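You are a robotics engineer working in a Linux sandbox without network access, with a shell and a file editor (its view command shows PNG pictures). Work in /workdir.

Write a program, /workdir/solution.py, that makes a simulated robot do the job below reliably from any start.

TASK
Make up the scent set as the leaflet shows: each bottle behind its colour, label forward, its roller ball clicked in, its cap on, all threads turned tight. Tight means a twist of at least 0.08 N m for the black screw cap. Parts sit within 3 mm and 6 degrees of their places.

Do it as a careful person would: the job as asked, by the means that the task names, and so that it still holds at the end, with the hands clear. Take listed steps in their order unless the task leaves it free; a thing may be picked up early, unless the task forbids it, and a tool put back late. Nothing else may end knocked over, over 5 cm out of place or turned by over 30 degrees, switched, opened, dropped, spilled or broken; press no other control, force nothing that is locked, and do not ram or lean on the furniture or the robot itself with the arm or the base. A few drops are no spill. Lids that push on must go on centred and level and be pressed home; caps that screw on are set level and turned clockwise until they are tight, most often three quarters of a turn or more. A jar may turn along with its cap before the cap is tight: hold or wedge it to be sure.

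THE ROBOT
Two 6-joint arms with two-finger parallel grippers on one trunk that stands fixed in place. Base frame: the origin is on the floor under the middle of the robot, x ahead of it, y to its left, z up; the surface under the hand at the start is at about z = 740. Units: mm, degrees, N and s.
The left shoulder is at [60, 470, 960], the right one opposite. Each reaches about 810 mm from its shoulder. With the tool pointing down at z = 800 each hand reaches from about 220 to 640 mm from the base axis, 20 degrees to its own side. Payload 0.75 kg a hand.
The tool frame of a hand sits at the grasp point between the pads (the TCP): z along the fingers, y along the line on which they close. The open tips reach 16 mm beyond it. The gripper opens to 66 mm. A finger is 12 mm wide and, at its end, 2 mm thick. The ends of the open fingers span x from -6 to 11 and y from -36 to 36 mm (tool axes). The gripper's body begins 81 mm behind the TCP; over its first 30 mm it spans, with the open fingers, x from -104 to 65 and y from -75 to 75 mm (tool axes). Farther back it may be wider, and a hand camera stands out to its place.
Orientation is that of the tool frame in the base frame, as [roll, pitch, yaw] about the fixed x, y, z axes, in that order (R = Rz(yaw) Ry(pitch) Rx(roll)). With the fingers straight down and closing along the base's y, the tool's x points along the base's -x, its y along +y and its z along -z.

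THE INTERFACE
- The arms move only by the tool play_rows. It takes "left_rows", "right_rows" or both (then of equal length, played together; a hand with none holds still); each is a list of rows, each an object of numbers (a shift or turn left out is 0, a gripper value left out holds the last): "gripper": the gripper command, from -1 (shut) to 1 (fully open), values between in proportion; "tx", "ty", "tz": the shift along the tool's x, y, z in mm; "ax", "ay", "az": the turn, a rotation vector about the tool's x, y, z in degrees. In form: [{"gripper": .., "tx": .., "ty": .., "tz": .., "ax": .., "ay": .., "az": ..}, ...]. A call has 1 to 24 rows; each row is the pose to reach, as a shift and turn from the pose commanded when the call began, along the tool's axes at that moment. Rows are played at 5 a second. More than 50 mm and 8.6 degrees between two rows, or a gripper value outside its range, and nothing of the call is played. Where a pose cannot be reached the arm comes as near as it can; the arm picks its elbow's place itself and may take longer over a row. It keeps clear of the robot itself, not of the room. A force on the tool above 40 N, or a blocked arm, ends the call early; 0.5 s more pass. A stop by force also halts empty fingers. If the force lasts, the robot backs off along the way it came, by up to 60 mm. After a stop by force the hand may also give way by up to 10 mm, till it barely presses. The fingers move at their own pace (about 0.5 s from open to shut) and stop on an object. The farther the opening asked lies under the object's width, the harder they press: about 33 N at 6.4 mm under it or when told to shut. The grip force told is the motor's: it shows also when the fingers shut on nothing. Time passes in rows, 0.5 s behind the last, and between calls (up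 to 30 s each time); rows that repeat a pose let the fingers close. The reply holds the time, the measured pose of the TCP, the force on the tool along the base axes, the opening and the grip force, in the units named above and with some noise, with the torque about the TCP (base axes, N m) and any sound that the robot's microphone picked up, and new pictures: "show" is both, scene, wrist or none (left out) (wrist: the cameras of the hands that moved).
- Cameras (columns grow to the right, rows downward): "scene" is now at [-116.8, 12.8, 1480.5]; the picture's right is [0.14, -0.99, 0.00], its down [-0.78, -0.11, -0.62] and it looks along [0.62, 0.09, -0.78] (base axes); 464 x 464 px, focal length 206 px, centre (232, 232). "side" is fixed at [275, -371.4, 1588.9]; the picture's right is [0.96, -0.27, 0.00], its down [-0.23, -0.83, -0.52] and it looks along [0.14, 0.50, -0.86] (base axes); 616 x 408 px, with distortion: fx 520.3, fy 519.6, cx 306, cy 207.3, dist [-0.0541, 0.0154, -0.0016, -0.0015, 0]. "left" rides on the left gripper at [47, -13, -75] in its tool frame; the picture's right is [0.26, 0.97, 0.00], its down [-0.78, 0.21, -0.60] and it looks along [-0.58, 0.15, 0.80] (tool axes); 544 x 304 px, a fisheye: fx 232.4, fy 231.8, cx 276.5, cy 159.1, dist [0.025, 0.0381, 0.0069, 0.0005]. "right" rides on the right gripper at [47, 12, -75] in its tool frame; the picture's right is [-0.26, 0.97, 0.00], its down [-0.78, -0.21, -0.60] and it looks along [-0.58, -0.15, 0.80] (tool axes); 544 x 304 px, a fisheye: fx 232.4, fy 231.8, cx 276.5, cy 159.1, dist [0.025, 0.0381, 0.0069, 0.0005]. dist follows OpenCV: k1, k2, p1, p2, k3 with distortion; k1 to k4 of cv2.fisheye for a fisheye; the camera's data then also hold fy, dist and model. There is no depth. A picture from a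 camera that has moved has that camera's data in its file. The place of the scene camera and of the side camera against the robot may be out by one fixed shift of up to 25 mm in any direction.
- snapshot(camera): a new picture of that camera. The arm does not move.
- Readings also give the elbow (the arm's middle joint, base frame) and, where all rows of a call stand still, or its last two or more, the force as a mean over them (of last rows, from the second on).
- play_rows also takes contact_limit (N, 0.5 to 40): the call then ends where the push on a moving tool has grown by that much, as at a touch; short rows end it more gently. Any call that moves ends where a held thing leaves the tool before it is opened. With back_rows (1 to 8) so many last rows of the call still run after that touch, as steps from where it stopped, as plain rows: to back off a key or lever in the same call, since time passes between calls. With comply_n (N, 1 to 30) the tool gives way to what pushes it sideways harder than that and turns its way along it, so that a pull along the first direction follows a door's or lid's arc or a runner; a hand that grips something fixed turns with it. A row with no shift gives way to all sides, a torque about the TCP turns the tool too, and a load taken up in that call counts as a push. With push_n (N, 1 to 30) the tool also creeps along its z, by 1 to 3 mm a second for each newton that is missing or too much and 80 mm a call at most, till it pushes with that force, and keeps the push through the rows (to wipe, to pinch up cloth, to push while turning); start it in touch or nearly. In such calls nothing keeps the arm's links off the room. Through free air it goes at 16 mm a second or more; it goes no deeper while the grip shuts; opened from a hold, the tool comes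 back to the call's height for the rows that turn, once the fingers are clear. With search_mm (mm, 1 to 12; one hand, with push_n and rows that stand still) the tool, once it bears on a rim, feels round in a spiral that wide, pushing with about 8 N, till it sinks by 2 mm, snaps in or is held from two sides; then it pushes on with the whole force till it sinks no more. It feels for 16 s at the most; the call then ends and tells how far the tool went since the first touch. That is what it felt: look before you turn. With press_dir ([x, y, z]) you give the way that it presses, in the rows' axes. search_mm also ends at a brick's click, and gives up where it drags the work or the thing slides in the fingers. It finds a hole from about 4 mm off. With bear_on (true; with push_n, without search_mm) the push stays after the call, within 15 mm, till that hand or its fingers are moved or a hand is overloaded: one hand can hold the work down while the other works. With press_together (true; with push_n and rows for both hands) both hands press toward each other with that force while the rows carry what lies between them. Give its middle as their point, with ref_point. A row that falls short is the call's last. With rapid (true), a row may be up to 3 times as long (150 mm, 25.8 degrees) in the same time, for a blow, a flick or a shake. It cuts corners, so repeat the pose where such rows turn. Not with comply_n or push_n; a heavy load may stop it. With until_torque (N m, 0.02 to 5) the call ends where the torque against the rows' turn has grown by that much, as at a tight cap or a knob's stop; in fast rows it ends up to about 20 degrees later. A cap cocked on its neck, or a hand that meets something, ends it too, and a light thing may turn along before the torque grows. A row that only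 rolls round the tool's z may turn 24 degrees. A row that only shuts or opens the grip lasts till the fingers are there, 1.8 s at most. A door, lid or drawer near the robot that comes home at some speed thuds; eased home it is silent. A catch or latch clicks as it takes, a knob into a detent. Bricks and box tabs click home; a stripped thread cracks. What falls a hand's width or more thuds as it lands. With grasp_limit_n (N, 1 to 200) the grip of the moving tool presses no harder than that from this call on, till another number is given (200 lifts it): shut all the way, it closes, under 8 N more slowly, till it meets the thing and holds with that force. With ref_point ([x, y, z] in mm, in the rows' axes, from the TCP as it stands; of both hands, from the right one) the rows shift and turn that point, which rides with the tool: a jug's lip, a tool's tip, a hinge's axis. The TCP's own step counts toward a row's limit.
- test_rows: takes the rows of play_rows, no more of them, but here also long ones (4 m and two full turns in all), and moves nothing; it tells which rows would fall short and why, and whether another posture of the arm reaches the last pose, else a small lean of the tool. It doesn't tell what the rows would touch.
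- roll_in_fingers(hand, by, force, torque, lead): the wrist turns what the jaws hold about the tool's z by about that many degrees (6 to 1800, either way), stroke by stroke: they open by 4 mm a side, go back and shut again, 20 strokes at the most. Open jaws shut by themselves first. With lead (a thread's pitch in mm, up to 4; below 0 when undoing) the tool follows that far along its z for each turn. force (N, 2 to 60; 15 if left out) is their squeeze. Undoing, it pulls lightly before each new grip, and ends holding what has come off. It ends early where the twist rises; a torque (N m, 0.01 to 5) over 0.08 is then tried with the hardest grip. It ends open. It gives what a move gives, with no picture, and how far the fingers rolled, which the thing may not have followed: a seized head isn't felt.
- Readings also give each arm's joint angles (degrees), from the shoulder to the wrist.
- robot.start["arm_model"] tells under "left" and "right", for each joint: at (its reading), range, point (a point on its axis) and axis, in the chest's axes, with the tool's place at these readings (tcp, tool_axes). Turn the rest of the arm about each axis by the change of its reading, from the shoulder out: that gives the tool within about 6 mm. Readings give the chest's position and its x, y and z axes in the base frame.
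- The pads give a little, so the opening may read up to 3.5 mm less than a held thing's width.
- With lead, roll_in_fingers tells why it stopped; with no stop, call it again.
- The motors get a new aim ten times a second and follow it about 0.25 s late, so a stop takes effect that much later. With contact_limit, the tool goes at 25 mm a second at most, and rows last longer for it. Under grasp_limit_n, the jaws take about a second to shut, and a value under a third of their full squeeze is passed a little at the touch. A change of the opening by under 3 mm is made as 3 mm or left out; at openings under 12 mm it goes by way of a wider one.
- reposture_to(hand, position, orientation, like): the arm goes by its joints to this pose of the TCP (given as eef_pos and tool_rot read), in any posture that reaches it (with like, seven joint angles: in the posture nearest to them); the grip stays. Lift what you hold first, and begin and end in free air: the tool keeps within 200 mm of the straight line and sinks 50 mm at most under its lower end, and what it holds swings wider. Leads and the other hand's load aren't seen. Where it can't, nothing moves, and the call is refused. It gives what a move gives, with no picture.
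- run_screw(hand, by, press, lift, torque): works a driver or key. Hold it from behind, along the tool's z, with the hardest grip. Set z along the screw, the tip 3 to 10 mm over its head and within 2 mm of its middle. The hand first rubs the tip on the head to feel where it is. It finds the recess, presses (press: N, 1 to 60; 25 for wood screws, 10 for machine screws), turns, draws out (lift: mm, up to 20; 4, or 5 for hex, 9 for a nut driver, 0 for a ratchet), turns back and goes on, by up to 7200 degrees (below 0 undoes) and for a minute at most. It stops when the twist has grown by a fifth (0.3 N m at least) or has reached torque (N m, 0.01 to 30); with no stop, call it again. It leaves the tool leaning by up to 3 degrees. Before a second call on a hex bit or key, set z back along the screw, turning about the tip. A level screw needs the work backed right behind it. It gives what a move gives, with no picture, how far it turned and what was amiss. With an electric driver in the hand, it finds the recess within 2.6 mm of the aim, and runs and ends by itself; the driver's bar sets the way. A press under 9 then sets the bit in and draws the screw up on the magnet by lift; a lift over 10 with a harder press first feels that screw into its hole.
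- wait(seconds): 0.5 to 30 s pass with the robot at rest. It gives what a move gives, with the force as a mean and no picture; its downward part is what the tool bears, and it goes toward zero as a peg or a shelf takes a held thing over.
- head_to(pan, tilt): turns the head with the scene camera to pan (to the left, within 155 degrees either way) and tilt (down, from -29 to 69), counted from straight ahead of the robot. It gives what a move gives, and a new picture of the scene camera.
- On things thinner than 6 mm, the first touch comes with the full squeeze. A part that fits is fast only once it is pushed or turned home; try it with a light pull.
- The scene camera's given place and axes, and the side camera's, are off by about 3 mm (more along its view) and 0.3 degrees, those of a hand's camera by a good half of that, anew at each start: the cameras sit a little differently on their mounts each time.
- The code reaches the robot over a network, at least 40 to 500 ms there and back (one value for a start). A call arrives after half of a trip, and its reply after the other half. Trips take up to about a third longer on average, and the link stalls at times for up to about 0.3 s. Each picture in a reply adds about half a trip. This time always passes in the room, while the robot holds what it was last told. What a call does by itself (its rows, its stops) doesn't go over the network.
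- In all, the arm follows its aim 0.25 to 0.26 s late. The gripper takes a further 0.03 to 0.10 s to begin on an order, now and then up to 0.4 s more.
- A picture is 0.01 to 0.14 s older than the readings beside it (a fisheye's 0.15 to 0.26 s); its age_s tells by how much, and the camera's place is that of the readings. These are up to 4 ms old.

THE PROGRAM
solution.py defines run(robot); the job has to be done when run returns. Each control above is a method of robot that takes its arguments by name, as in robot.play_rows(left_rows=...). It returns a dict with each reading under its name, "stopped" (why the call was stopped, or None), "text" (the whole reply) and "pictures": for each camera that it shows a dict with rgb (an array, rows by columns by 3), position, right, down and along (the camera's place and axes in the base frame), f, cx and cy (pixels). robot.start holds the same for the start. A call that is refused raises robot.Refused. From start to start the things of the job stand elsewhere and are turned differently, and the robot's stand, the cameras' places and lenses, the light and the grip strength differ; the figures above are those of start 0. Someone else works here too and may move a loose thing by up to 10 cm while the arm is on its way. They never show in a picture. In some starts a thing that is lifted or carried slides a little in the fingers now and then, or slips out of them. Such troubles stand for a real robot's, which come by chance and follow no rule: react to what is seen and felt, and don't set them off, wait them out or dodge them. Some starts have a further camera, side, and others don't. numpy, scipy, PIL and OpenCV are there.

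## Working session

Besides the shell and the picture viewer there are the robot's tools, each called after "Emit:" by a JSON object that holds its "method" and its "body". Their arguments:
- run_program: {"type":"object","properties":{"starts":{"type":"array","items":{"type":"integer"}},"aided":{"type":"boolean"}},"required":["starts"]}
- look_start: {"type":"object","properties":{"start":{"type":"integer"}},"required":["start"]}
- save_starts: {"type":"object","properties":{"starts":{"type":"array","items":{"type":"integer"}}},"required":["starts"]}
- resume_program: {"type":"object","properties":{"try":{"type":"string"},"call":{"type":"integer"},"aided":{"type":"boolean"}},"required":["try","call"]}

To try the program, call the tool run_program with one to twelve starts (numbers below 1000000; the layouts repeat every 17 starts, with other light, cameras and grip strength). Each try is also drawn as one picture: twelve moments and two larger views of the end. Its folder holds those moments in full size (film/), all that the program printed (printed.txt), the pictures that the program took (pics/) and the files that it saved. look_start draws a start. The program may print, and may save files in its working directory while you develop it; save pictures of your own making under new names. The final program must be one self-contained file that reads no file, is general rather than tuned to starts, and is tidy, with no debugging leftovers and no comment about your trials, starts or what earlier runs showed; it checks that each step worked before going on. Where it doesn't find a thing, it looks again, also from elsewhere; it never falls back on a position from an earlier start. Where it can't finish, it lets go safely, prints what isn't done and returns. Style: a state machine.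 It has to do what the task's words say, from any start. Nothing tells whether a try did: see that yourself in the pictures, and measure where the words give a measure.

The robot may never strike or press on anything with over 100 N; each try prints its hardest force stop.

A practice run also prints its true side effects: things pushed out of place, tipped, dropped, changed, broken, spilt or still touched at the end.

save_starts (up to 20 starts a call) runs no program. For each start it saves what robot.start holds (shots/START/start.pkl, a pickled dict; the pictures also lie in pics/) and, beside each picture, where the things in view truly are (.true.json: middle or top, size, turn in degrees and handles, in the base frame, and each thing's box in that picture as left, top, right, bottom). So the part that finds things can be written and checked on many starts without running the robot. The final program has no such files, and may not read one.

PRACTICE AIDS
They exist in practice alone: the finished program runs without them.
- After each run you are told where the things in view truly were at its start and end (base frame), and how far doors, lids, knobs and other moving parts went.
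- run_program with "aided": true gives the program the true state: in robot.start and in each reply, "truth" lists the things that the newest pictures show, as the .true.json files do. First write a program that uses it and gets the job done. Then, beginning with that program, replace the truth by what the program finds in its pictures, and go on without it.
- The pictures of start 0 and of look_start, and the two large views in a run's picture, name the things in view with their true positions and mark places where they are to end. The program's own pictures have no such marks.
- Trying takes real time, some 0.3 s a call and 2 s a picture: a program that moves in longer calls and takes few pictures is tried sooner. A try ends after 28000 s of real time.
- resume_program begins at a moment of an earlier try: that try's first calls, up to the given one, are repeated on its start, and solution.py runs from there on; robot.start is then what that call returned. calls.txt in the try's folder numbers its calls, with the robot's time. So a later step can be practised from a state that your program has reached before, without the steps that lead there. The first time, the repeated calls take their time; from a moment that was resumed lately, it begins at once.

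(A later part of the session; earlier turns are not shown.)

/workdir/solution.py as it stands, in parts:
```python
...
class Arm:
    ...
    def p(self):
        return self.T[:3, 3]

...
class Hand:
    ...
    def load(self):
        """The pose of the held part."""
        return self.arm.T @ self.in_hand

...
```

View /workdir/v/slip400.png

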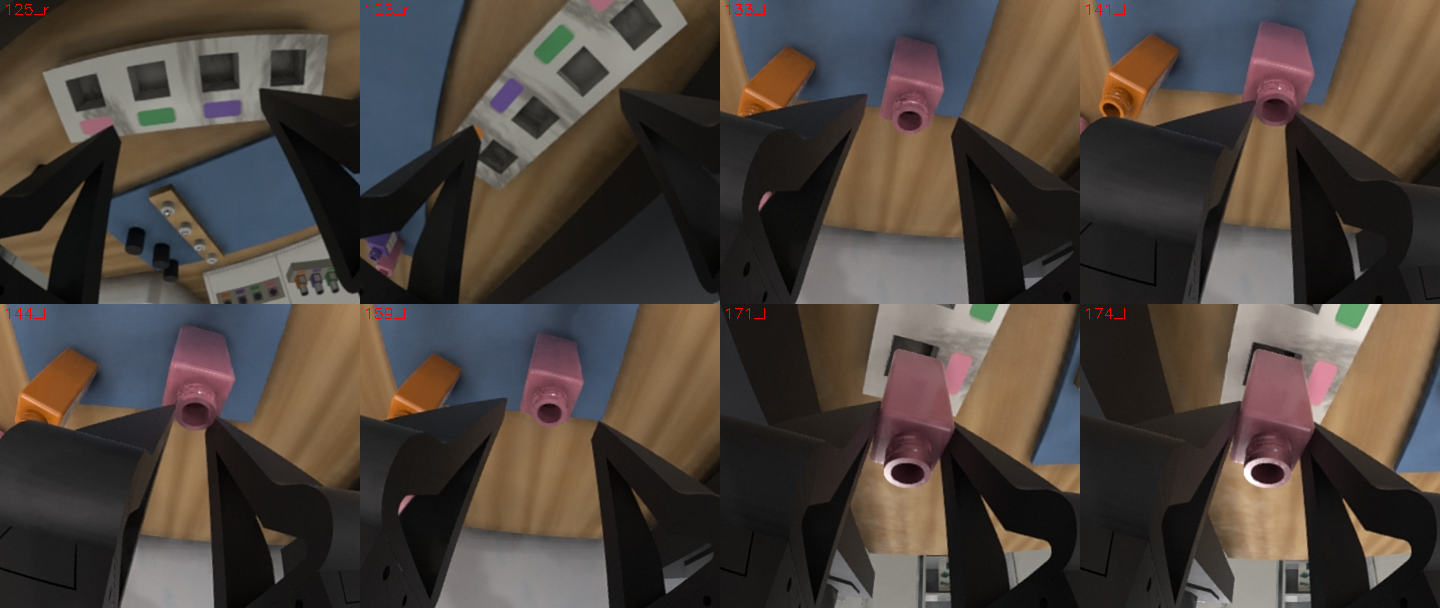

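Emit:
{"method": "run_program", "body": {"starts": [412,413,414,415,416,417,418,419,420,421,422,423]}}

```text
start 412: the program ran to its end; ended at 1127 s after 580 calls; force stops 0; side effects: none; picture: runs/052_start412/film.png
truly, at the start (base frame, mm): marble tester block middle [399.0, 129.0, 769.0], turned 166.0 degrees; pink scent bottle middle [400.0, 340.0, 790.0], turned -92.0 degrees; green scent bottle middle [497.0, 274.0, 790.0], turned -80.0 degrees; purple scent bottle middle [396.0, 247.0, 790.0], turned 171.0 degrees; orange scent bottle middle [490.0, 348.0, 790.0], turned -89.0 degrees; roller ball middle [419.0, -90.0, 768.0], turned -85.0 degrees; black screw cap middle [407.0, -158.0, 765.0], turned 68.0 degrees; roller ball middle [463.0, -86.0, 768.0], turned -85.0 degrees; black screw cap middle [472.0, -178.0, 766.0], turned 131.0 degrees; roller ball middle [507.0, -82.0, 768.0], turned -85.0 degrees; black screw cap middle [516.0, -146.0, 769.0], turned -85.0 degrees; roller ball middle [550.0, -78.0, 768.0], turned -85.0 degrees; black screw cap middle [567.0, -154.0, 769.0], turned -85.0 degrees; blue work board middle [468.0, 95.0, 752.0], turned -85.0 degrees
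truly, at the end (base frame, mm): marble tester block middle [266.0, -19.0, 757.0], turned 94.0 degrees; pink scent bottle middle [263.0, -101.0, 787.0], turned 92.0 degrees; green scent bottle middle [259.0, -47.0, 787.0], turned 91.0 degrees; purple scent bottle middle [255.0, 8.0, 787.0], turned 91.0 degrees; orange scent bottle middle [251.0, 63.0, 787.0], turned 92.0 degrees; roller ball middle [263.0, -101.0, 829.0], turned -178.0 degrees; black screw cap middle [263.0, -101.0, 829.0], turned -175.0 degrees; roller ball middle [259.0, -47.0, 829.0], turned 151.0 degrees; black screw cap middle [259.0, -47.0, 829.0], turned -28.0 degrees; roller ball middle [255.0, 8.0, 829.0], turned -119.0 degrees; black screw cap middle [255.0, 8.0, 829.0], turned 156.0 degrees; roller ball middle [251.0, 63.0, 829.0], turned 8.0 degrees; black screw cap middle [251.0, 63.0, 829.0], turned 157.0 degrees; towel middle [607.0, 546.0, 766.0], its own corners [[621.0, 454.0, 743.0], [669.0, 547.0, 743.0], [649.0, 663.0, 743.0], [561.0, 464.0, 773.0]], 20% lying open
The cap is not where it was.
The pink bottle is made up.
The green bottle is made up.
The purple bottle is made up.
The orange bottle is made up.

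start 413: the program ran to its end; ended at 935 s after 552 calls; force stops 0; side effects: none; picture: runs/052_start413/film.png
truly, at the start (base frame, mm): marble tester block middle [419.0, 76.0, 770.0], turned -112.0 degrees; pink scent bottle middle [433.0, 325.0, 790.0], turned -95.0 degrees; green scent bottle middle [516.0, 249.0, 790.0], turned 27.0 degrees; purple scent bottle middle [436.0, 250.0, 790.0], turned -79.0 degrees; orange scent bottle middle [517.0, 347.0, 790.0], turned -115.0 degrees; roller ball middle [428.0, -106.0, 768.0], turned -88.0 degrees; black screw cap middle [422.0, -171.0, 769.0], turned -88.0 degrees; roller ball middle [472.0, -104.0, 768.0], turned -88.0 degrees; black screw cap middle [472.0, -181.0, 769.0], turned -88.0 degrees; roller ball middle [516.0, -102.0, 768.0], turned -88.0 degrees; black screw cap middle [522.0, -167.0, 769.0], turned -88.0 degrees; roller ball middle [560.0, -101.0, 768.0], turned -88.0 degrees; black screw cap middle [572.0, -177.0, 769.0], turned -88.0 degrees; blue work board middle [487.0, 77.0, 752.0], turned -88.0 degrees; yellow t-shirt middle [726.0, -380.0, 778.0], its own corners (two of the hem, then the upper outer ends) [[808.0, -368.0, 745.0], [738.0, -383.0, 745.0], [678.0, -279.0, 745.0], [787.0, -451.0, 745.0]], the middle of its top edge [641.0, -359.0, 747.0], 20% lying open; scent set leaflet middle [725.0, 93.0, 873.0], turned -95.0 degrees
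truly, at the end (base frame, mm): marble tester block middle [269.0, -17.0, 757.0], turned -94.0 degrees; pink scent bottle middle [284.0, 64.0, 787.0], turned -97.0 degrees; green scent bottle middle [280.0, 9.0, 787.0], turned -97.0 degrees; purple scent bottle middle [276.0, -46.0, 787.0], turned -97.0 degrees; orange scent bottle middle [272.0, -100.0, 787.0], turned -95.0 degrees; roller ball middle [284.0, 64.0, 829.0], turned 39.0 degrees; black screw cap middle [284.0, 64.0, 829.0], turned 147.0 degrees; roller ball middle [280.0, 9.0, 829.0], turned 47.0 degrees; black screw cap middle [280.0, 9.0, 829.0], turned 162.0 degrees; roller ball middle [276.0, -46.0, 829.0], turned 159.0 degrees; black screw cap middle [276.0, -46.0, 829.0], turned 132.0 degrees; roller ball middle [272.0, -100.0, 829.0], turned 158.0 degrees; black screw cap middle [272.0, -100.0, 829.0], turned -30.0 degrees; towel middle [650.0, 519.0, 766.0], its own corners [[659.0, 427.0, 743.0], [712.0, 516.0, 743.0], [698.0, 634.0, 743.0], [600.0, 440.0, 773.0]], 20% lying open
Trouble in click_roller: the roller ball has not clicked in
The pink bottle is made up.
The green bottle is made up.
The purple bottle is made up.
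The orange bottle is made up.

start 414: the program ran to its end; ended at 1093 s after 616 calls; force stops 0; side effects: none; picture: runs/052_start414/film.png
truly, at the start (base frame, mm): marble tester block middle [462.0, 129.0, 770.0], turned 72.0 degrees; pink scent bottle middle [407.0, 361.0, 790.0], turned -91.0 degrees; green scent bottle middle [504.0, 297.0, 790.0], turned -79.0 degrees; purple scent bottle middle [415.0, 287.0, 790.0], turned -75.0 degrees; orange scent bottle middle [496.0, 371.0, 790.0], turned -88.0 degrees; roller ball middle [432.0, -68.0, 768.0], turned -84.0 degrees; black screw cap middle [431.0, -153.0, 765.0], turned -122.0 degrees; roller ball middle [476.0, -64.0, 768.0], turned -84.0 degrees; black screw cap middle [484.0, -159.0, 765.0], turned 80.0 degrees; roller ball middle [520.0, -59.0, 768.0], turned -84.0 degrees; black screw cap middle [530.0, -123.0, 769.0], turned -84.0 degrees; roller ball middle [564.0, -54.0, 768.0], turned -84.0 degrees; black screw cap middle [581.0, -130.0, 769.0], turned -84.0 degrees; blue work board middle [479.0, 118.0, 752.0], turned -84.0 degrees; scent set leaflet middle [706.0, 162.0, 873.0], turned -89.0 degrees; towel middle [610.0, 571.0, 766.0], its own corners [[626.0, 479.0, 743.0], [672.0, 572.0, 743.0], [650.0, 688.0, 743.0], [566.0, 488.0, 773.0]], 20% lying open
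truly, at the end (base frame, mm): marble tester block middle [279.0, -22.0, 757.0], turned 91.0 degrees; pink scent bottle middle [271.0, -105.0, 787.0], turned 88.0 degrees; green scent bottle middle [270.0, -50.0, 787.0], turned 89.0 degrees; purple scent bottle middle [269.0, 5.0, 787.0], turned 89.0 degrees; orange scent bottle middle [269.0, 60.0, 787.0], turned 88.0 degrees; roller ball middle [271.0, -105.0, 829.0], turned 163.0 degrees; black screw cap middle [270.0, -50.0, 829.0], turned -83.0 degrees; roller ball middle [270.0, -50.0, 829.0], turned 135.0 degrees; black screw cap middle [271.0, -105.0, 829.0], turned -28.0 degrees; roller ball middle [269.0, 5.0, 829.0], turned -121.0 degrees; black screw cap middle [269.0, 5.0, 829.0], turned 148.0 degrees; roller ball middle [269.0, 60.0, 829.0], turned -31.0 degrees; black screw cap middle [269.0, 60.0, 829.0], turned 136.0 degrees; towel middle [610.0, 571.0, 766.0], its own corners [[626.0, 479.0, 743.0], [672.0, 572.0, 743.0], [650.0, 688.0, 743.0], [566.0, 488.0, 773.0]], 20% lying open; blue work board middle [477.0, 117.0, 752.0], turned -84.0 degrees
The pink bottle is made up.
The green bottle is made up.
The purple bottle is made up.
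The orange bottle is made up.

start 415: the program ran to its end; ended at 1019 s after 590 calls; force stops 0; side effects: none; picture: runs/052_start415/film.png
truly, at the start (base frame, mm): marble tester block middle [436.0, 141.0, 767.0], turned -60.0 degrees; pink scent bottle middle [486.0, 367.0, 790.0], turned -95.0 degrees; green scent bottle middle [578.0, 295.0, 790.0], turned -83.0 degrees; purple scent bottle middle [488.0, 292.0, 790.0], turned -79.0 degrees; orange scent bottle middle [590.0, 353.0, 790.0], turned -12.0 degrees; roller ball middle [479.0, -64.0, 768.0], turned -88.0 degrees; black screw cap middle [472.0, -129.0, 769.0], turned -88.0 degrees; roller ball middle [523.0, -62.0, 768.0], turned -88.0 degrees; black screw cap middle [523.0, -139.0, 769.0], turned -88.0 degrees; roller ball middle [567.0, -61.0, 768.0], turned -88.0 degrees; black screw cap middle [572.0, -126.0, 769.0], turned -88.0 degrees; roller ball middle [611.0, -59.0, 768.0], turned -88.0 degrees; black screw cap middle [623.0, -136.0, 769.0], turned -88.0 degrees; blue work board middle [539.0, 118.0, 752.0], turned -88.0 degrees
truly, at the end (base frame, mm): marble tester block middle [266.0, -22.0, 757.0], turned -88.0 degrees; pink scent bottle middle [272.0, 60.0, 787.0], turned -91.0 degrees; green scent bottle middle [274.0, 5.0, 787.0], turned -90.0 degrees; purple scent bottle middle [275.0, -50.0, 787.0], turned -90.0 degrees; orange scent bottle middle [278.0, -105.0, 787.0], turned -91.0 degrees; roller ball middle [272.0, 60.0, 829.0], turned -16.0 degrees; black screw cap middle [272.0, 60.0, 829.0], turned 129.0 degrees; roller ball middle [274.0, 5.0, 829.0], turned 16.0 degrees; black screw cap middle [274.0, 5.0, 829.0], turned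 125.0 degrees; roller ball middle [275.0, -50.0, 829.0], turned 45.0 degrees; black screw cap middle [275.0, -50.0, 829.0], turned 163.0 degrees; roller ball middle [278.0, -105.0, 829.0], turned 14.0 degrees; black screw cap middle [278.0, -105.0, 829.0], turned 153.0 degrees
Trouble in insert: the roller ball does not go into its place
The cap is not where it was.
The pink bottle is made up.
The green bottle is made up.
The purple bottle is made up.
The orange bottle is made up.

start 416: the program ran to its end; ended at 994 s after 594 calls; force stops 1, the hardest at 40 N; side effects: none; picture: runs/052_start416/film.png
truly, at the start (base frame, mm): marble tester block middle [445.0, 128.0, 769.0], turned -163.0 degrees; pink scent bottle middle [419.0, 330.0, 790.0], turned -93.0 degrees; green scent bottle middle [514.0, 242.0, 790.0], turned 88.0 degrees; purple scent bottle middle [425.0, 255.0, 790.0], turned -77.0 degrees; orange scent bottle middle [489.0, 345.0, 790.0], turned -26.0 degrees; roller ball middle [432.0, -100.0, 768.0], turned -86.0 degrees; black screw cap middle [428.0, -166.0, 769.0], turned -86.0 degrees; roller ball middle [475.0, -97.0, 768.0], turned -86.0 degrees; black screw cap middle [478.0, -174.0, 769.0], turned -86.0 degrees; roller ball middle [519.0, -94.0, 768.0], turned -86.0 degrees; black screw cap middle [527.0, -158.0, 769.0], turned -86.0 degrees; roller ball middle [563.0, -90.0, 768.0], turned -86.0 degrees; black screw cap middle [578.0, -166.0, 769.0], turned -86.0 degrees; blue work board middle [484.0, 84.0, 752.0], turned -86.0 degrees; scent set leaflet middle [694.0, 73.0, 873.0], turned -85.0 degrees
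truly, at the end (base frame, mm): marble tester block middle [271.0, -17.0, 757.0], turned -95.0 degrees; pink scent bottle middle [287.0, 64.0, 787.0], turned -96.0 degrees; green scent bottle middle [283.0, 10.0, 787.0], turned -98.0 degrees; purple scent bottle middle [278.0, -45.0, 787.0], turned -97.0 degrees; orange scent bottle middle [273.0, -100.0, 787.0], turned -98.0 degrees; roller ball middle [287.0, 64.0, 829.0], turned 8.0 degrees; black screw cap middle [287.0, 64.0, 829.0], turned 147.0 degrees; roller ball middle [283.0, 10.0, 829.0], turned 21.0 degrees; black screw cap middle [283.0, 10.0, 829.0], turned 162.0 degrees; roller ball middle [278.0, -45.0, 829.0], turned 156.0 degrees; black screw cap middle [278.0, -45.0, 829.0], turned 133.0 degrees; roller ball middle [273.0, -100.0, 829.0], turned 159.0 degrees; black screw cap middle [273.0, -100.0, 829.0], turned 179.0 degrees; towel middle [629.0, 533.0, 766.0], its own corners [[642.0, 441.0, 743.0], [691.0, 532.0, 743.0], [673.0, 649.0, 743.0], [582.0, 451.0, 773.0]], 20% lying open
Trouble in click_roller: the right arm fell short: stopped in row 2 (right hand): the force on the tool passed its limit at 40 N (the readings are from after the stop); the commanded pose is now the measured one
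The pink bottle is made up.
The green bottle is made up.
The purple bottle is made up.
The orange bottle is made up.

start 417: the program ran to its end; ended at 877 s after 521 calls; force stops 0; side effects: none; picture: runs/052_start417/film.png
truly, at the start (base frame, mm): marble tester block middle [422.0, 7.0, 769.0], turned -5.0 degrees; pink scent bottle middle [381.0, 345.0, 790.0], turned -91.0 degrees; green scent bottle middle [478.0, 280.0, 790.0], turned -79.0 degrees; purple scent bottle middle [389.0, 271.0, 790.0], turned -75.0 degrees; orange scent bottle middle [469.0, 370.0, 790.0], turned -116.0 degrees; roller ball middle [403.0, -84.0, 768.0], turned -84.0 degrees; black screw cap middle [383.0, -155.0, 765.0], turned -171.0 degrees; roller ball middle [447.0, -80.0, 768.0], turned -84.0 degrees; black screw cap middle [452.0, -157.0, 769.0], turned -84.0 degrees; roller ball middle [491.0, -76.0, 768.0], turned -84.0 degrees; black screw cap middle [501.0, -140.0, 769.0], turned -84.0 degrees; roller ball middle [535.0, -71.0, 768.0], turned -84.0 degrees; black screw cap middle [552.0, -147.0, 769.0], turned -84.0 degrees; blue work board middle [451.0, 101.0, 752.0], turned -84.0 degrees; scent set leaflet middle [690.0, 107.0, 873.0], turned -81.0 degrees
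truly, at the end (base frame, mm): marble tester block middle [274.0, -21.0, 757.0], turned 82.0 degrees; pink scent bottle middle [253.0, -101.0, 787.0], turned 79.0 degrees; green scent bottle middle [261.0, -47.0, 787.0], turned 79.0 degrees; purple scent bottle middle [269.0, 7.0, 787.0], turned 79.0 degrees; orange scent bottle middle [277.0, 62.0, 787.0], turned 79.0 degrees; roller ball middle [253.0, -101.0, 829.0], turned 4.0 degrees; black screw cap middle [253.0, -101.0, 829.0], turned -152.0 degrees; roller ball middle [261.0, -47.0, 829.0], turned 156.0 degrees; black screw cap middle [261.0, -47.0, 829.0], turned 158.0 degrees; roller ball middle [269.0, 7.0, 829.0], turned -117.0 degrees; black screw cap middle [269.0, 7.0, 829.0], turned 143.0 degrees; roller ball middle [277.0, 62.0, 829.0], turned -9.0 degrees; black screw cap middle [277.0, 62.0, 829.0], turned 139.0 degrees; towel middle [586.0, 553.0, 766.0], its own corners [[601.0, 461.0, 743.0], [648.0, 554.0, 743.0], [627.0, 670.0, 743.0], [541.0, 471.0, 773.0]], 20% lying open; blue work board middle [450.0, 101.0, 752.0], turned -84.0 degrees
The block was not drawn all the way: the left arm fell short: out of reach
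The pink bottle is made up.
The green bottle is made up.
The purple bottle is made up.
The orange bottle is made up.

start 418: the program ran to its end; ended at 999 s after 572 calls; force stops 0; side effects: none; picture: runs/052_start418/film.png
truly, at the start (base frame, mm): marble tester block middle [469.0, 46.0, 769.0], turned -163.0 degrees; pink scent bottle middle [471.0, 305.0, 790.0], turned -100.0 degrees; green scent bottle middle [538.0, 225.0, 790.0], turned -162.0 degrees; purple scent bottle middle [467.0, 230.0, 790.0], turned -84.0 degrees; orange scent bottle middle [544.0, 319.0, 790.0], turned -75.0 degrees; roller ball middle [425.0, -123.0, 768.0], turned -93.0 degrees; black screw cap middle [412.0, -187.0, 769.0], turned -93.0 degrees; roller ball middle [469.0, -126.0, 768.0], turned -93.0 degrees; black screw cap middle [462.0, -202.0, 769.0], turned -93.0 degrees; roller ball middle [513.0, -128.0, 768.0], turned -93.0 degrees; black screw cap middle [520.0, -205.0, 765.0], turned -153.0 degrees; roller ball middle [557.0, -131.0, 768.0], turned -93.0 degrees; black screw cap middle [561.0, -208.0, 769.0], turned -93.0 degrees; blue work board middle [502.0, 53.0, 752.0], turned -93.0 degrees
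truly, at the end (base frame, mm): marble tester block middle [269.0, -19.0, 757.0], turned -90.0 degrees; pink scent bottle middle [279.0, 64.0, 787.0], turned -93.0 degrees; green scent bottle middle [279.0, 9.0, 787.0], turned -93.0 degrees; purple scent bottle middle [278.0, -46.0, 787.0], turned -92.0 degrees; orange scent bottle middle [278.0, -101.0, 787.0], turned -93.0 degrees; roller ball middle [279.0, 64.0, 829.0], turned 177.0 degrees; black screw cap middle [279.0, 9.0, 829.0], turned -179.0 degrees; roller ball middle [279.0, 9.0, 829.0], turned 58.0 degrees; black screw cap middle [278.0, -46.0, 829.0], turned 152.0 degrees; roller ball middle [278.0, -46.0, 829.0], turned 178.0 degrees; black screw cap middle [279.0, 64.0, 829.0], turned 91.0 degrees; roller ball middle [278.0, -101.0, 829.0], turned 147.0 degrees; black screw cap middle [278.0, -101.0, 829.0], turned -13.0 degrees; yellow t-shirt middle [695.0, -425.0, 778.0], its own corners (two of the hem, then the upper outer ends) [[778.0, -421.0, 745.0], [706.0, -429.0, 745.0], [657.0, -320.0, 745.0], [749.0, -502.0, 745.0]], the middle of its top edge [612.0, -395.0, 747.0], 20% lying open; white washing tub middle [700.0, -415.0, 775.0], turned 87.0 degrees; towel middle [706.0, 478.0, 766.0], its own corners [[707.0, 385.0, 743.0], [768.0, 469.0, 743.0], [765.0, 587.0, 743.0], [649.0, 403.0, 773.0]], 20% lying open
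The pink bottle is made up.
The green bottle is made up.
The purple bottle is made up.
The orange bottle is made up.

start 419: the program ran to its end; ended at 870 s after 505 calls; force stops 0; side effects: none; picture: runs/052_start419/film.png
truly, at the start (base frame, mm): marble tester block middle [459.0, -47.0, 769.0], turned 16.0 degrees; pink scent bottle middle [466.0, 251.0, 790.0], turned -102.0 degrees; green scent bottle middle [548.0, 168.0, 790.0], turned -90.0 degrees; purple scent bottle middle [459.0, 176.0, 790.0], turned -86.0 degrees; orange scent bottle middle [545.0, 262.0, 790.0], turned 103.0 degrees; roller ball middle [404.0, -175.0, 768.0], turned -95.0 degrees; black screw cap middle [389.0, -239.0, 769.0], turned -95.0 degrees; roller ball middle [448.0, -179.0, 768.0], turned -95.0 degrees; black screw cap middle [438.0, -256.0, 769.0], turned -95.0 degrees; roller ball middle [492.0, -183.0, 768.0], turned -95.0 degrees; black screw cap middle [489.0, -248.0, 769.0], turned -95.0 degrees; roller ball middle [536.0, -187.0, 768.0], turned -95.0 degrees; black screw cap middle [537.0, -265.0, 769.0], turned -95.0 degrees; blue work board middle [487.0, -2.0, 752.0], turned -95.0 degrees; scent set leaflet middle [718.0, -51.0, 873.0], turned -91.0 degrees
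truly, at the end (base frame, mm): marble tester block middle [265.0, -22.0, 757.0], turned 80.0 degrees; pink scent bottle middle [241.0, -101.0, 787.0], turned 77.0 degrees; green scent bottle middle [251.0, -47.0, 787.0], turned 77.0 degrees; purple scent bottle middle [261.0, 7.0, 787.0], turned 77.0 degrees; orange scent bottle middle [271.0, 61.0, 787.0], turned 77.0 degrees; roller ball middle [241.0, -101.0, 829.0], turned -42.0 degrees; black screw cap middle [241.0, -101.0, 829.0], turned 141.0 degrees; roller ball middle [251.0, -47.0, 829.0], turned 0.0 degrees; black screw cap middle [251.0, -47.0, 829.0], turned 155.0 degrees; roller ball middle [261.0, 7.0, 829.0], turned -74.0 degrees; black screw cap middle [261.0, 7.0, 829.0], turned 171.0 degrees; roller ball middle [271.0, 61.0, 829.0], turned 2.0 degrees; black screw cap middle [271.0, 61.0, 829.0], turned 155.0 degrees; yellow t-shirt middle [663.0, -486.0, 778.0], its own corners (two of the hem, then the upper outer ends) [[746.0, -485.0, 745.0], [674.0, -491.0, 745.0], [629.0, -380.0, 745.0], [714.0, -565.0, 745.0]], the middle of its top edge [582.0, -454.0, 747.0], 20% lying open; white washing tub middle [668.0, -476.0, 775.0], turned 85.0 degrees; towel middle [707.0, 415.0, 766.0], its own corners [[704.0, 322.0, 743.0], [768.0, 404.0, 743.0], [770.0, 522.0, 743.0], [646.0, 343.0, 773.0]], 20% lying open
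Trouble in fetch: the orange bottle has slipped in the fingers
The pink bottle is made up.
The green bottle is made up.
The purple bottle is made up.
The orange bottle is made up.

start 420: the program ran to its end; ended at 930 s after 526 calls; force stops 0; side effects: none; picture: runs/052_start420/film.png
truly, at the start (base frame, mm): marble tester block middle [433.0, 111.0, 769.0], turned 26.0 degrees; pink scent bottle middle [443.0, 380.0, 790.0], turned -98.0 degrees; green scent bottle middle [516.0, 311.0, 790.0], turned 108.0 degrees; purple scent bottle middle [443.0, 305.0, 790.0], turned -82.0 degrees; orange scent bottle middle [533.0, 379.0, 790.0], turned -95.0 degrees; roller ball middle [418.0, -50.0, 768.0], turned -91.0 degrees; black screw cap middle [409.0, -114.0, 769.0], turned -91.0 degrees; roller ball middle [462.0, -50.0, 768.0], turned -91.0 degrees; black screw cap middle [458.0, -127.0, 769.0], turned -91.0 degrees; roller ball middle [506.0, -50.0, 768.0], turned -91.0 degrees; black screw cap middle [509.0, -115.0, 769.0], turned -91.0 degrees; roller ball middle [550.0, -51.0, 768.0], turned -91.0 degrees; black screw cap middle [558.0, -128.0, 769.0], turned -91.0 degrees; blue work board middle [486.0, 130.0, 752.0], turned -91.0 degrees; scent set leaflet middle [722.0, 106.0, 873.0], turned -84.0 degrees
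truly, at the end (base frame, mm): marble tester block middle [258.0, -16.0, 757.0], turned 91.0 degrees; pink scent bottle middle [250.0, -99.0, 787.0], turned 88.0 degrees; green scent bottle middle [249.0, -44.0, 787.0], turned 88.0 degrees; purple scent bottle middle [248.0, 11.0, 787.0], turned 89.0 degrees; orange scent bottle middle [247.0, 66.0, 787.0], turned 88.0 degrees; roller ball middle [250.0, -99.0, 829.0], turned 148.0 degrees; black screw cap middle [250.0, -99.0, 829.0], turned 159.0 degrees; roller ball middle [249.0, -44.0, 829.0], turned 148.0 degrees; black screw cap middle [249.0, -44.0, 829.0], turned 153.0 degrees; roller ball middle [248.0, 11.0, 829.0], turned -138.0 degrees; black screw cap middle [248.0, 11.0, 829.0], turned 132.0 degrees; roller ball middle [247.0, 66.0, 829.0], turned -15.0 degrees; black screw cap middle [247.0, 66.0, 829.0], turned 138.0 degrees; towel middle [670.0, 564.0, 766.0], its own corners [[675.0, 471.0, 743.0], [732.0, 558.0, 743.0], [723.0, 676.0, 743.0], [616.0, 487.0, 773.0]], 20% lying open; blue work board middle [486.0, 130.0, 752.0], turned -91.0 degrees; yellow t-shirt middle [703.0, -338.0, 778.0], its own corners (two of the hem, then the upper outer ends) [[785.0, -330.0, 745.0], [714.0, -341.0, 745.0], [660.0, -235.0, 745.0], [760.0, -412.0, 745.0]], the middle of its top edge [618.0, -312.0, 747.0], 20% lying open
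The pink bottle is made up.
The green bottle is made up.
The purple bottle is made up.
The orange bottle is made up.

start 421: the program ran to its end; ended at 977 s after 576 calls; force stops 0; side effects: none; picture: runs/052_start421/film.png
truly, at the start (base frame, mm): marble tester block middle [455.0, -31.0, 769.0], turned 1.0 degrees; pink scent bottle middle [402.0, 323.0, 790.0], turned -93.0 degrees; green scent bottle middle [497.0, 255.0, 790.0], turned -81.0 degrees; purple scent bottle middle [407.0, 248.0, 790.0], turned -77.0 degrees; orange scent bottle middle [491.0, 330.0, 790.0], turned -90.0 degrees; roller ball middle [411.0, -107.0, 768.0], turned -86.0 degrees; black screw cap middle [407.0, -173.0, 769.0], turned -86.0 degrees; roller ball middle [455.0, -104.0, 768.0], turned -86.0 degrees; black screw cap middle [463.0, -189.0, 765.0], turned 172.0 degrees; roller ball middle [499.0, -101.0, 768.0], turned -86.0 degrees; black screw cap middle [507.0, -166.0, 769.0], turned -86.0 degrees; roller ball middle [543.0, -98.0, 768.0], turned -86.0 degrees; black screw cap middle [557.0, -174.0, 769.0], turned -86.0 degrees; blue work board middle [464.0, 77.0, 752.0], turned -86.0 degrees; scent set leaflet middle [689.0, 101.0, 873.0], turned -82.0 degrees
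truly, at the end (base frame, mm): marble tester block middle [264.0, -27.0, 757.0], turned 81.0 degrees; pink scent bottle middle [243.0, -107.0, 787.0], turned 79.0 degrees; green scent bottle middle [251.0, -53.0, 787.0], turned 79.0 degrees; purple scent bottle middle [259.0, 2.0, 787.0], turned 79.0 degrees; orange scent bottle middle [268.0, 56.0, 787.0], turned 79.0 degrees; roller ball middle [243.0, -107.0, 829.0], turned -11.0 degrees; black screw cap middle [251.0, -53.0, 829.0], turned 142.0 degrees; roller ball middle [251.0, -53.0, 829.0], turned 170.0 degrees; black screw cap middle [243.0, -107.0, 829.0], turned 172.0 degrees; roller ball middle [259.0, 2.0, 829.0], turned -116.0 degrees; black screw cap middle [259.0, 2.0, 829.0], turned 144.0 degrees; roller ball middle [268.0, 56.0, 829.0], turned -11.0 degrees; black screw cap middle [268.0, 56.0, 829.0], turned 158.0 degrees; towel middle [612.0, 525.0, 766.0], its own corners [[625.0, 433.0, 743.0], [674.0, 524.0, 743.0], [657.0, 641.0, 743.0], [565.0, 443.0, 773.0]], 20% lying open; yellow t-shirt middle [718.0, -371.0, 778.0], its own corners (two of the hem, then the upper outer ends) [[800.0, -357.0, 745.0], [730.0, -374.0, 745.0], [667.0, -272.0, 745.0], [781.0, -441.0, 745.0]], the middle of its top edge [632.0, -353.0, 747.0], 20% lying open
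Trouble in insert: the pink bottle does not go into its place
The pink bottle is made up.
The green bottle is made up.
The purple bottle is made up.
The orange bottle is made up.

start 422: the program ran to its end; ended at 1020 s after 560 calls; force stops 0; side effects: none; picture: runs/052_start422/film.png
truly, at the start (base frame, mm): marble tester block middle [396.0, 85.0, 769.0], turned -130.0 degrees; pink scent bottle middle [418.0, 311.0, 790.0], turned -94.0 degrees; green scent bottle middle [519.0, 241.0, 790.0], turned -85.0 degrees; purple scent bottle middle [417.0, 236.0, 790.0], turned 41.0 degrees; orange scent bottle middle [504.0, 322.0, 790.0], turned -158.0 degrees; roller ball middle [394.0, -84.0, 761.0], turned 141.0 degrees; black screw cap middle [396.0, -178.0, 769.0], turned -90.0 degrees; roller ball middle [450.0, -114.0, 768.0], turned -90.0 degrees; black screw cap middle [446.0, -191.0, 769.0], turned -90.0 degrees; roller ball middle [494.0, -114.0, 768.0], turned -90.0 degrees; black screw cap middle [496.0, -179.0, 769.0], turned -90.0 degrees; roller ball middle [538.0, -114.0, 768.0], turned -90.0 degrees; black screw cap middle [546.0, -191.0, 769.0], turned -90.0 degrees; blue work board middle [473.0, 66.0, 752.0], turned -90.0 degrees; scent set leaflet middle [698.0, 41.0, 873.0], turned -95.0 degrees; yellow t-shirt middle [691.0, -400.0, 778.0], its own corners (two of the hem, then the upper outer ends) [[774.0, -392.0, 745.0], [702.0, -404.0, 745.0], [648.0, -297.0, 745.0], [749.0, -474.0, 745.0]], the middle of its top edge [607.0, -375.0, 747.0], 20% lying open
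truly, at the end (base frame, mm): marble tester block middle [274.0, -21.0, 757.0], turned -91.0 degrees; pink scent bottle middle [285.0, 61.0, 787.0], turned -94.0 degrees; green scent bottle middle [284.0, 6.0, 787.0], turned -93.0 degrees; purple scent bottle middle [282.0, -49.0, 787.0], turned -94.0 degrees; orange scent bottle middle [281.0, -104.0, 787.0], turned -94.0 degrees; roller ball middle [285.0, 61.0, 829.0], turned -169.0 degrees; black screw cap middle [285.0, 61.0, 829.0], turned 109.0 degrees; roller ball middle [284.0, 6.0, 829.0], turned 57.0 degrees; black screw cap middle [284.0, 6.0, 829.0], turned 165.0 degrees; roller ball middle [282.0, -49.0, 829.0], turned 176.0 degrees; black screw cap middle [282.0, -49.0, 829.0], turned -179.0 degrees; roller ball middle [281.0, -104.0, 829.0], turned 146.0 degrees; black screw cap middle [281.0, -104.0, 829.0], turned 2.0 degrees; towel middle [655.0, 501.0, 766.0], its own corners [[660.0, 409.0, 743.0], [717.0, 496.0, 743.0], [708.0, 613.0, 743.0], [601.0, 424.0, 773.0]], 20% lying open; yellow t-shirt middle [691.0, -400.0, 778.0], its own corners (two of the hem, then the upper outer ends) [[774.0, -392.0, 745.0], [702.0, -404.0, 745.0], [648.0, -297.0, 745.0], [749.0, -474.0, 745.0]], the middle of its top edge [607.0, -375.0, 747.0], 20% lying open; white washing tub middle [695.0, -390.0, 775.0], turned 90.0 degrees
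The pink bottle is made up.
The green bottle is made up.
The purple bottle is made up.
The orange bottle is made up.

start 423: the program ran to its end; ended at 1012 s after 609 calls; force stops 0; side effects: none; picture: runs/052_start423/film.png
truly, at the start (base frame, mm): marble tester block middle [365.0, 122.0, 768.0], turned -59.0 degrees; pink scent bottle middle [394.0, 374.0, 790.0], turned -91.0 degrees; green scent bottle middle [492.0, 310.0, 790.0], turned -79.0 degrees; purple scent bottle middle [402.0, 299.0, 790.0], turned -75.0 degrees; orange scent bottle middle [483.0, 384.0, 790.0], turned -88.0 degrees; roller ball middle [421.0, -56.0, 768.0], turned -84.0 degrees; black screw cap middle [419.0, -121.0, 769.0], turned -84.0 degrees; roller ball middle [465.0, -51.0, 768.0], turned -84.0 degrees; black screw cap middle [470.0, -128.0, 769.0], turned -84.0 degrees; roller ball middle [509.0, -46.0, 768.0], turned -84.0 degrees; black screw cap middle [519.0, -110.0, 769.0], turned -84.0 degrees; roller ball middle [552.0, -41.0, 768.0], turned -84.0 degrees; black screw cap middle [586.0, -134.0, 765.0], turned -105.0 degrees; blue work board middle [467.0, 131.0, 752.0], turned -84.0 degrees; scent set leaflet middle [686.0, 182.0, 873.0], turned -85.0 degrees
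truly, at the end (base frame, mm): marble tester block middle [265.0, -22.0, 757.0], turned -88.0 degrees; pink scent bottle middle [270.0, 61.0, 787.0], turned -90.0 degrees; green scent bottle middle [273.0, 5.0, 787.0], turned -90.0 degrees; purple scent bottle middle [275.0, -49.0, 787.0], turned -89.0 degrees; orange scent bottle middle [277.0, -104.0, 787.0], turned -90.0 degrees; roller ball middle [270.0, 61.0, 829.0], turned -89.0 degrees; black screw cap middle [273.0, 5.0, 829.0], turned -176.0 degrees; roller ball middle [273.0, 5.0, 829.0], turned 16.0 degrees; black screw cap middle [275.0, -49.0, 829.0], turned 170.0 degrees; roller ball middle [275.0, -49.0, 829.0], turned 60.0 degrees; black screw cap middle [277.0, -104.0, 829.0], turned 125.0 degrees; roller ball middle [277.0, -104.0, 829.0], turned 136.0 degrees; black screw cap middle [270.0, 61.0, 829.0], turned 141.0 degrees; towel middle [596.0, 584.0, 766.0], its own corners [[612.0, 493.0, 743.0], [658.0, 586.0, 743.0], [636.0, 702.0, 743.0], [552.0, 501.0, 773.0]], 20% lying open; blue work board middle [466.0, 131.0, 752.0], turned -84.0 degrees
The pink bottle is made up.
The green bottle is made up.
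The purple bottle is made up.
The orange bottle is made up.
```

```bash
cd /workdir; md5sum solution.py runs/051_start400/solution.py runs/052_start423/solution.py; grep -n -i "truth\|open(\|pickle\|debug" solution.py; grep -v "is made up" runs/05[12]_start*/printed.txt | cut -c1-170; grep -c "is made up" runs/05[12]_start*/printed.txt | cut -d: -f2 | sort | uniq -c
cat > /tmp/n.py <<'E'
import sys,glob,cv2,numpy as np,os,json
def tile(f,tag):
    im=cv2.resize(cv2.imread(f),(544,304))[:, 110:430].copy()
    im=cv2.resize(im,(256,243));cv2.putText(im,tag+':'+os.path.basename(f)[:5],(3,14),0,0.5,(0,0,255),1);return im
rows=[]
fs=sorted(glob.glob('/workdir/runs/052_start419/pics/*_left.png'))
P=[json.load(open(f[:-4]+'.json'))['position'] for f in fs]
rows.append(np.hstack([tile(f,'419') for f in fs[-8:-2]]))
for run in ('051_start410','052_start412','052_start415'):
    fs=[f for f in sorted(glob.glob(f'/workdir/runs/{run}/pics/*_right.png'))]
    P=np.array([json.load(open(f[:-4]+'.json'))['position'] for f in fs])
    print(run,[(os.path.basename(f)[:3],int(p[2])) for f,p in zip(fs,P) if p[0]>330 or p[1]<-190][8:])
cv2.imwrite('/workdir/v/slip419.png',np.vstack(rows))
E
python3 /tmp/n.py | cut -c1-700
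```

```text
afa474a749668343539bf4185fee9849  solution.py
afa474a749668343539bf4185fee9849  runs/051_start400/solution.py
afa474a749668343539bf4185fee9849  runs/052_start423/solution.py
runs/051_start400/printed.txt:The block was not drawn all the way: the left arm fell short: out of reach
runs/051_start400/printed.txt:Trouble in fetch: the pink bottle has slipped in the fingers
runs/051_start410/printed.txt:The cap is not where it was.
runs/051_start411/printed.txt:Trouble in insert: the roller ball does not go into its place
runs/052_start412/printed.txt:The cap is not where it was.
runs/052_start413/printed.txt:Trouble in click_roller: the roller ball has not clicked in
runs/052_start415/printed.txt:Trouble in insert: the roller ball does not go into its place
runs/052_start415/printed.txt:The cap is not where it was.
runs/052_start416/printed.txt:Trouble in click_roller: the right arm fell short: stopped in row 2 (right hand): the force on the tool passed its limit at 40 N (the readin
runs/052_start417/printed.txt:The block was not drawn all the way: the left arm fell short: out of reach
runs/052_start419/printed.txt:Trouble in fetch: the orange bottle has slipped in the fingers
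runs/052_start421/printed.txt:Trouble in insert: the pink bottle does not go into its place
     24 4
051_start410 [('246', 906), ('271', 904), ('300', 905), ('334', 891), ('398', 906), ('460', 891), ('518', 870), ('520', 968), ('522', 967), ('525', 961), ('527', 894)]
052_start412 [('060', 875), ('065', 866), ('067', 846), ('084', 876), ('086', 854), ('095', 804), ('103', 957), ('106', 951), ('108', 801), ('110', 801), ('123', 873), ('125', 855), ('285', 901), ('304', 911), ('325', 913), ('350', 915), ('389', 899), ('454', 895), ('513', 889), ('570', 869)]
052_start415 [('241', 912), ('288', 911), ('325', 850), ('332', 923), ('334', 887), ('340', 890), ('344', 889), ('350', 890), ('355', 917), ('357', 887), ('379', 891), ('438', 891), ('500', 870), ('583', 871)]
```

View /workdir/v/slip419.png

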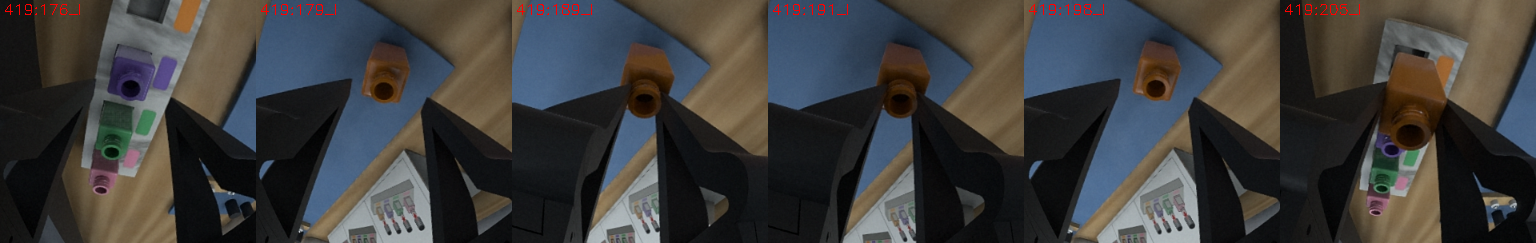

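View /workdir/runs/052_start416/film.png

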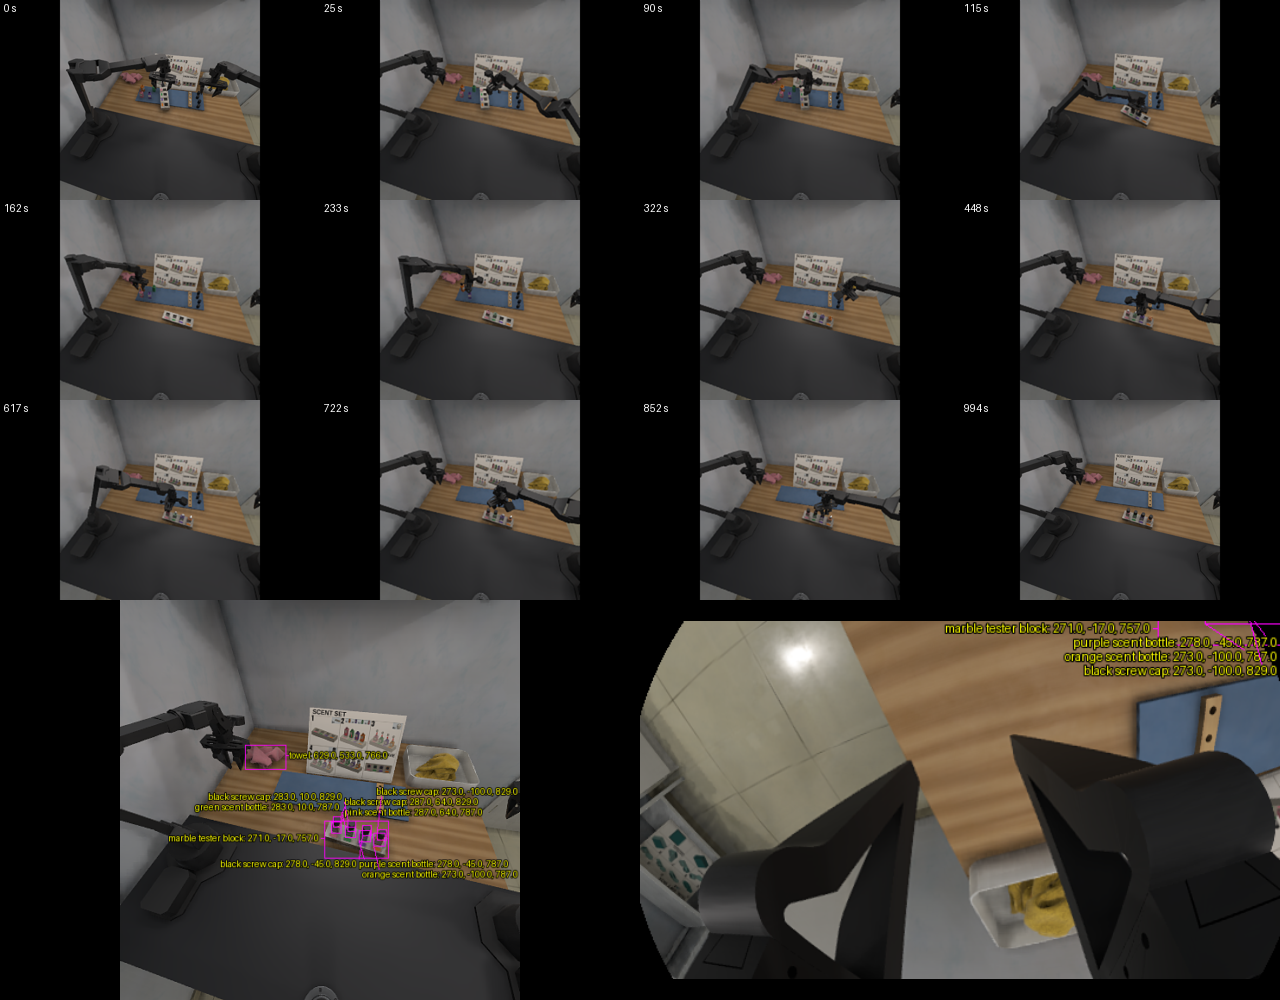

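```bash
cd /workdir && cat > /tmp/n.py <<'E'
import glob,cv2,numpy as np,os
def tile(f,tag):
    im=cv2.resize(cv2.imread(f),(544,304))[:, 110:430].copy()
    im=cv2.resize(np.clip(im*1.4,0,255).astype(np.uint8),(240,228));cv2.putText(im,tag+':'+os.path.basename(f)[:5],(3,14),0,0.5,(0,0,255),1);return im
ims=[]
for run,a,b in (('052_start415',500,583),('052_start412',86,110),('051_start410',518,527)):
    fs=sorted(glob.glob(f'/workdir/runs/{run}/pics/*.png'))
    ims+=[tile(f,run[-3:]) for f in fs if a<=int(os.path.basename(f)[:3])<=b]
print([os.path.basename(f)[:5] for f in sorted(glob.glob('/workdir/runs/052_start415/pics/*.png')) if int(os.path.basename(f)[:3])>=379])
while len(ims)%6: ims.append(ims[0]*0)
cv2.imwrite('/workdir/v/lostcaps.png',np.vstack([np.hstack(ims[i:i+6]) for i in range(0,len(ims),6)]))
E
python3 /tmp/n.py
```

```text
['379_r', '386_r', '391_r', '397_r', '410_r', '423_r', '436_r', '438_r', '446_r', '449_r', '455_r', '469_r', '483_r', '497_r', '500_r', '508_r', '511_r', '517_r', '520_r', '522_r', '524_r', '531_r', '534_r', '539_r', '552_r', '566_r', '580_r', '583_r', '591_r', '595_r', '601_r', '615_r', '629_r', '642_r']
```

View /workdir/v/lostcaps.png

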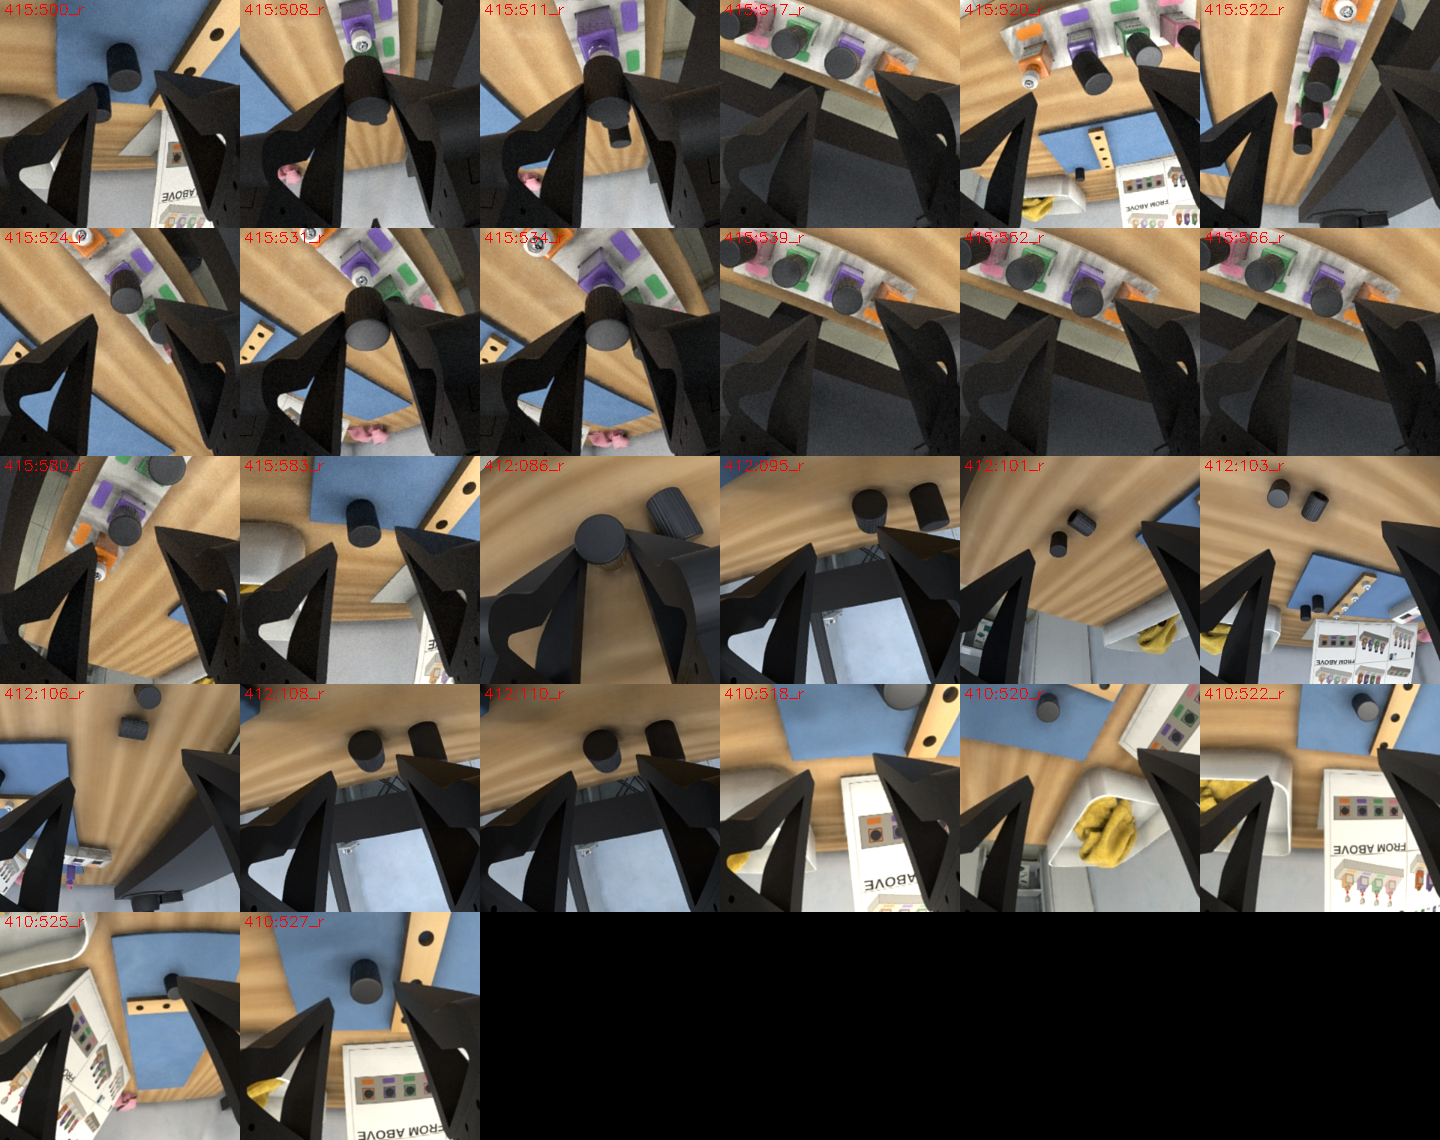

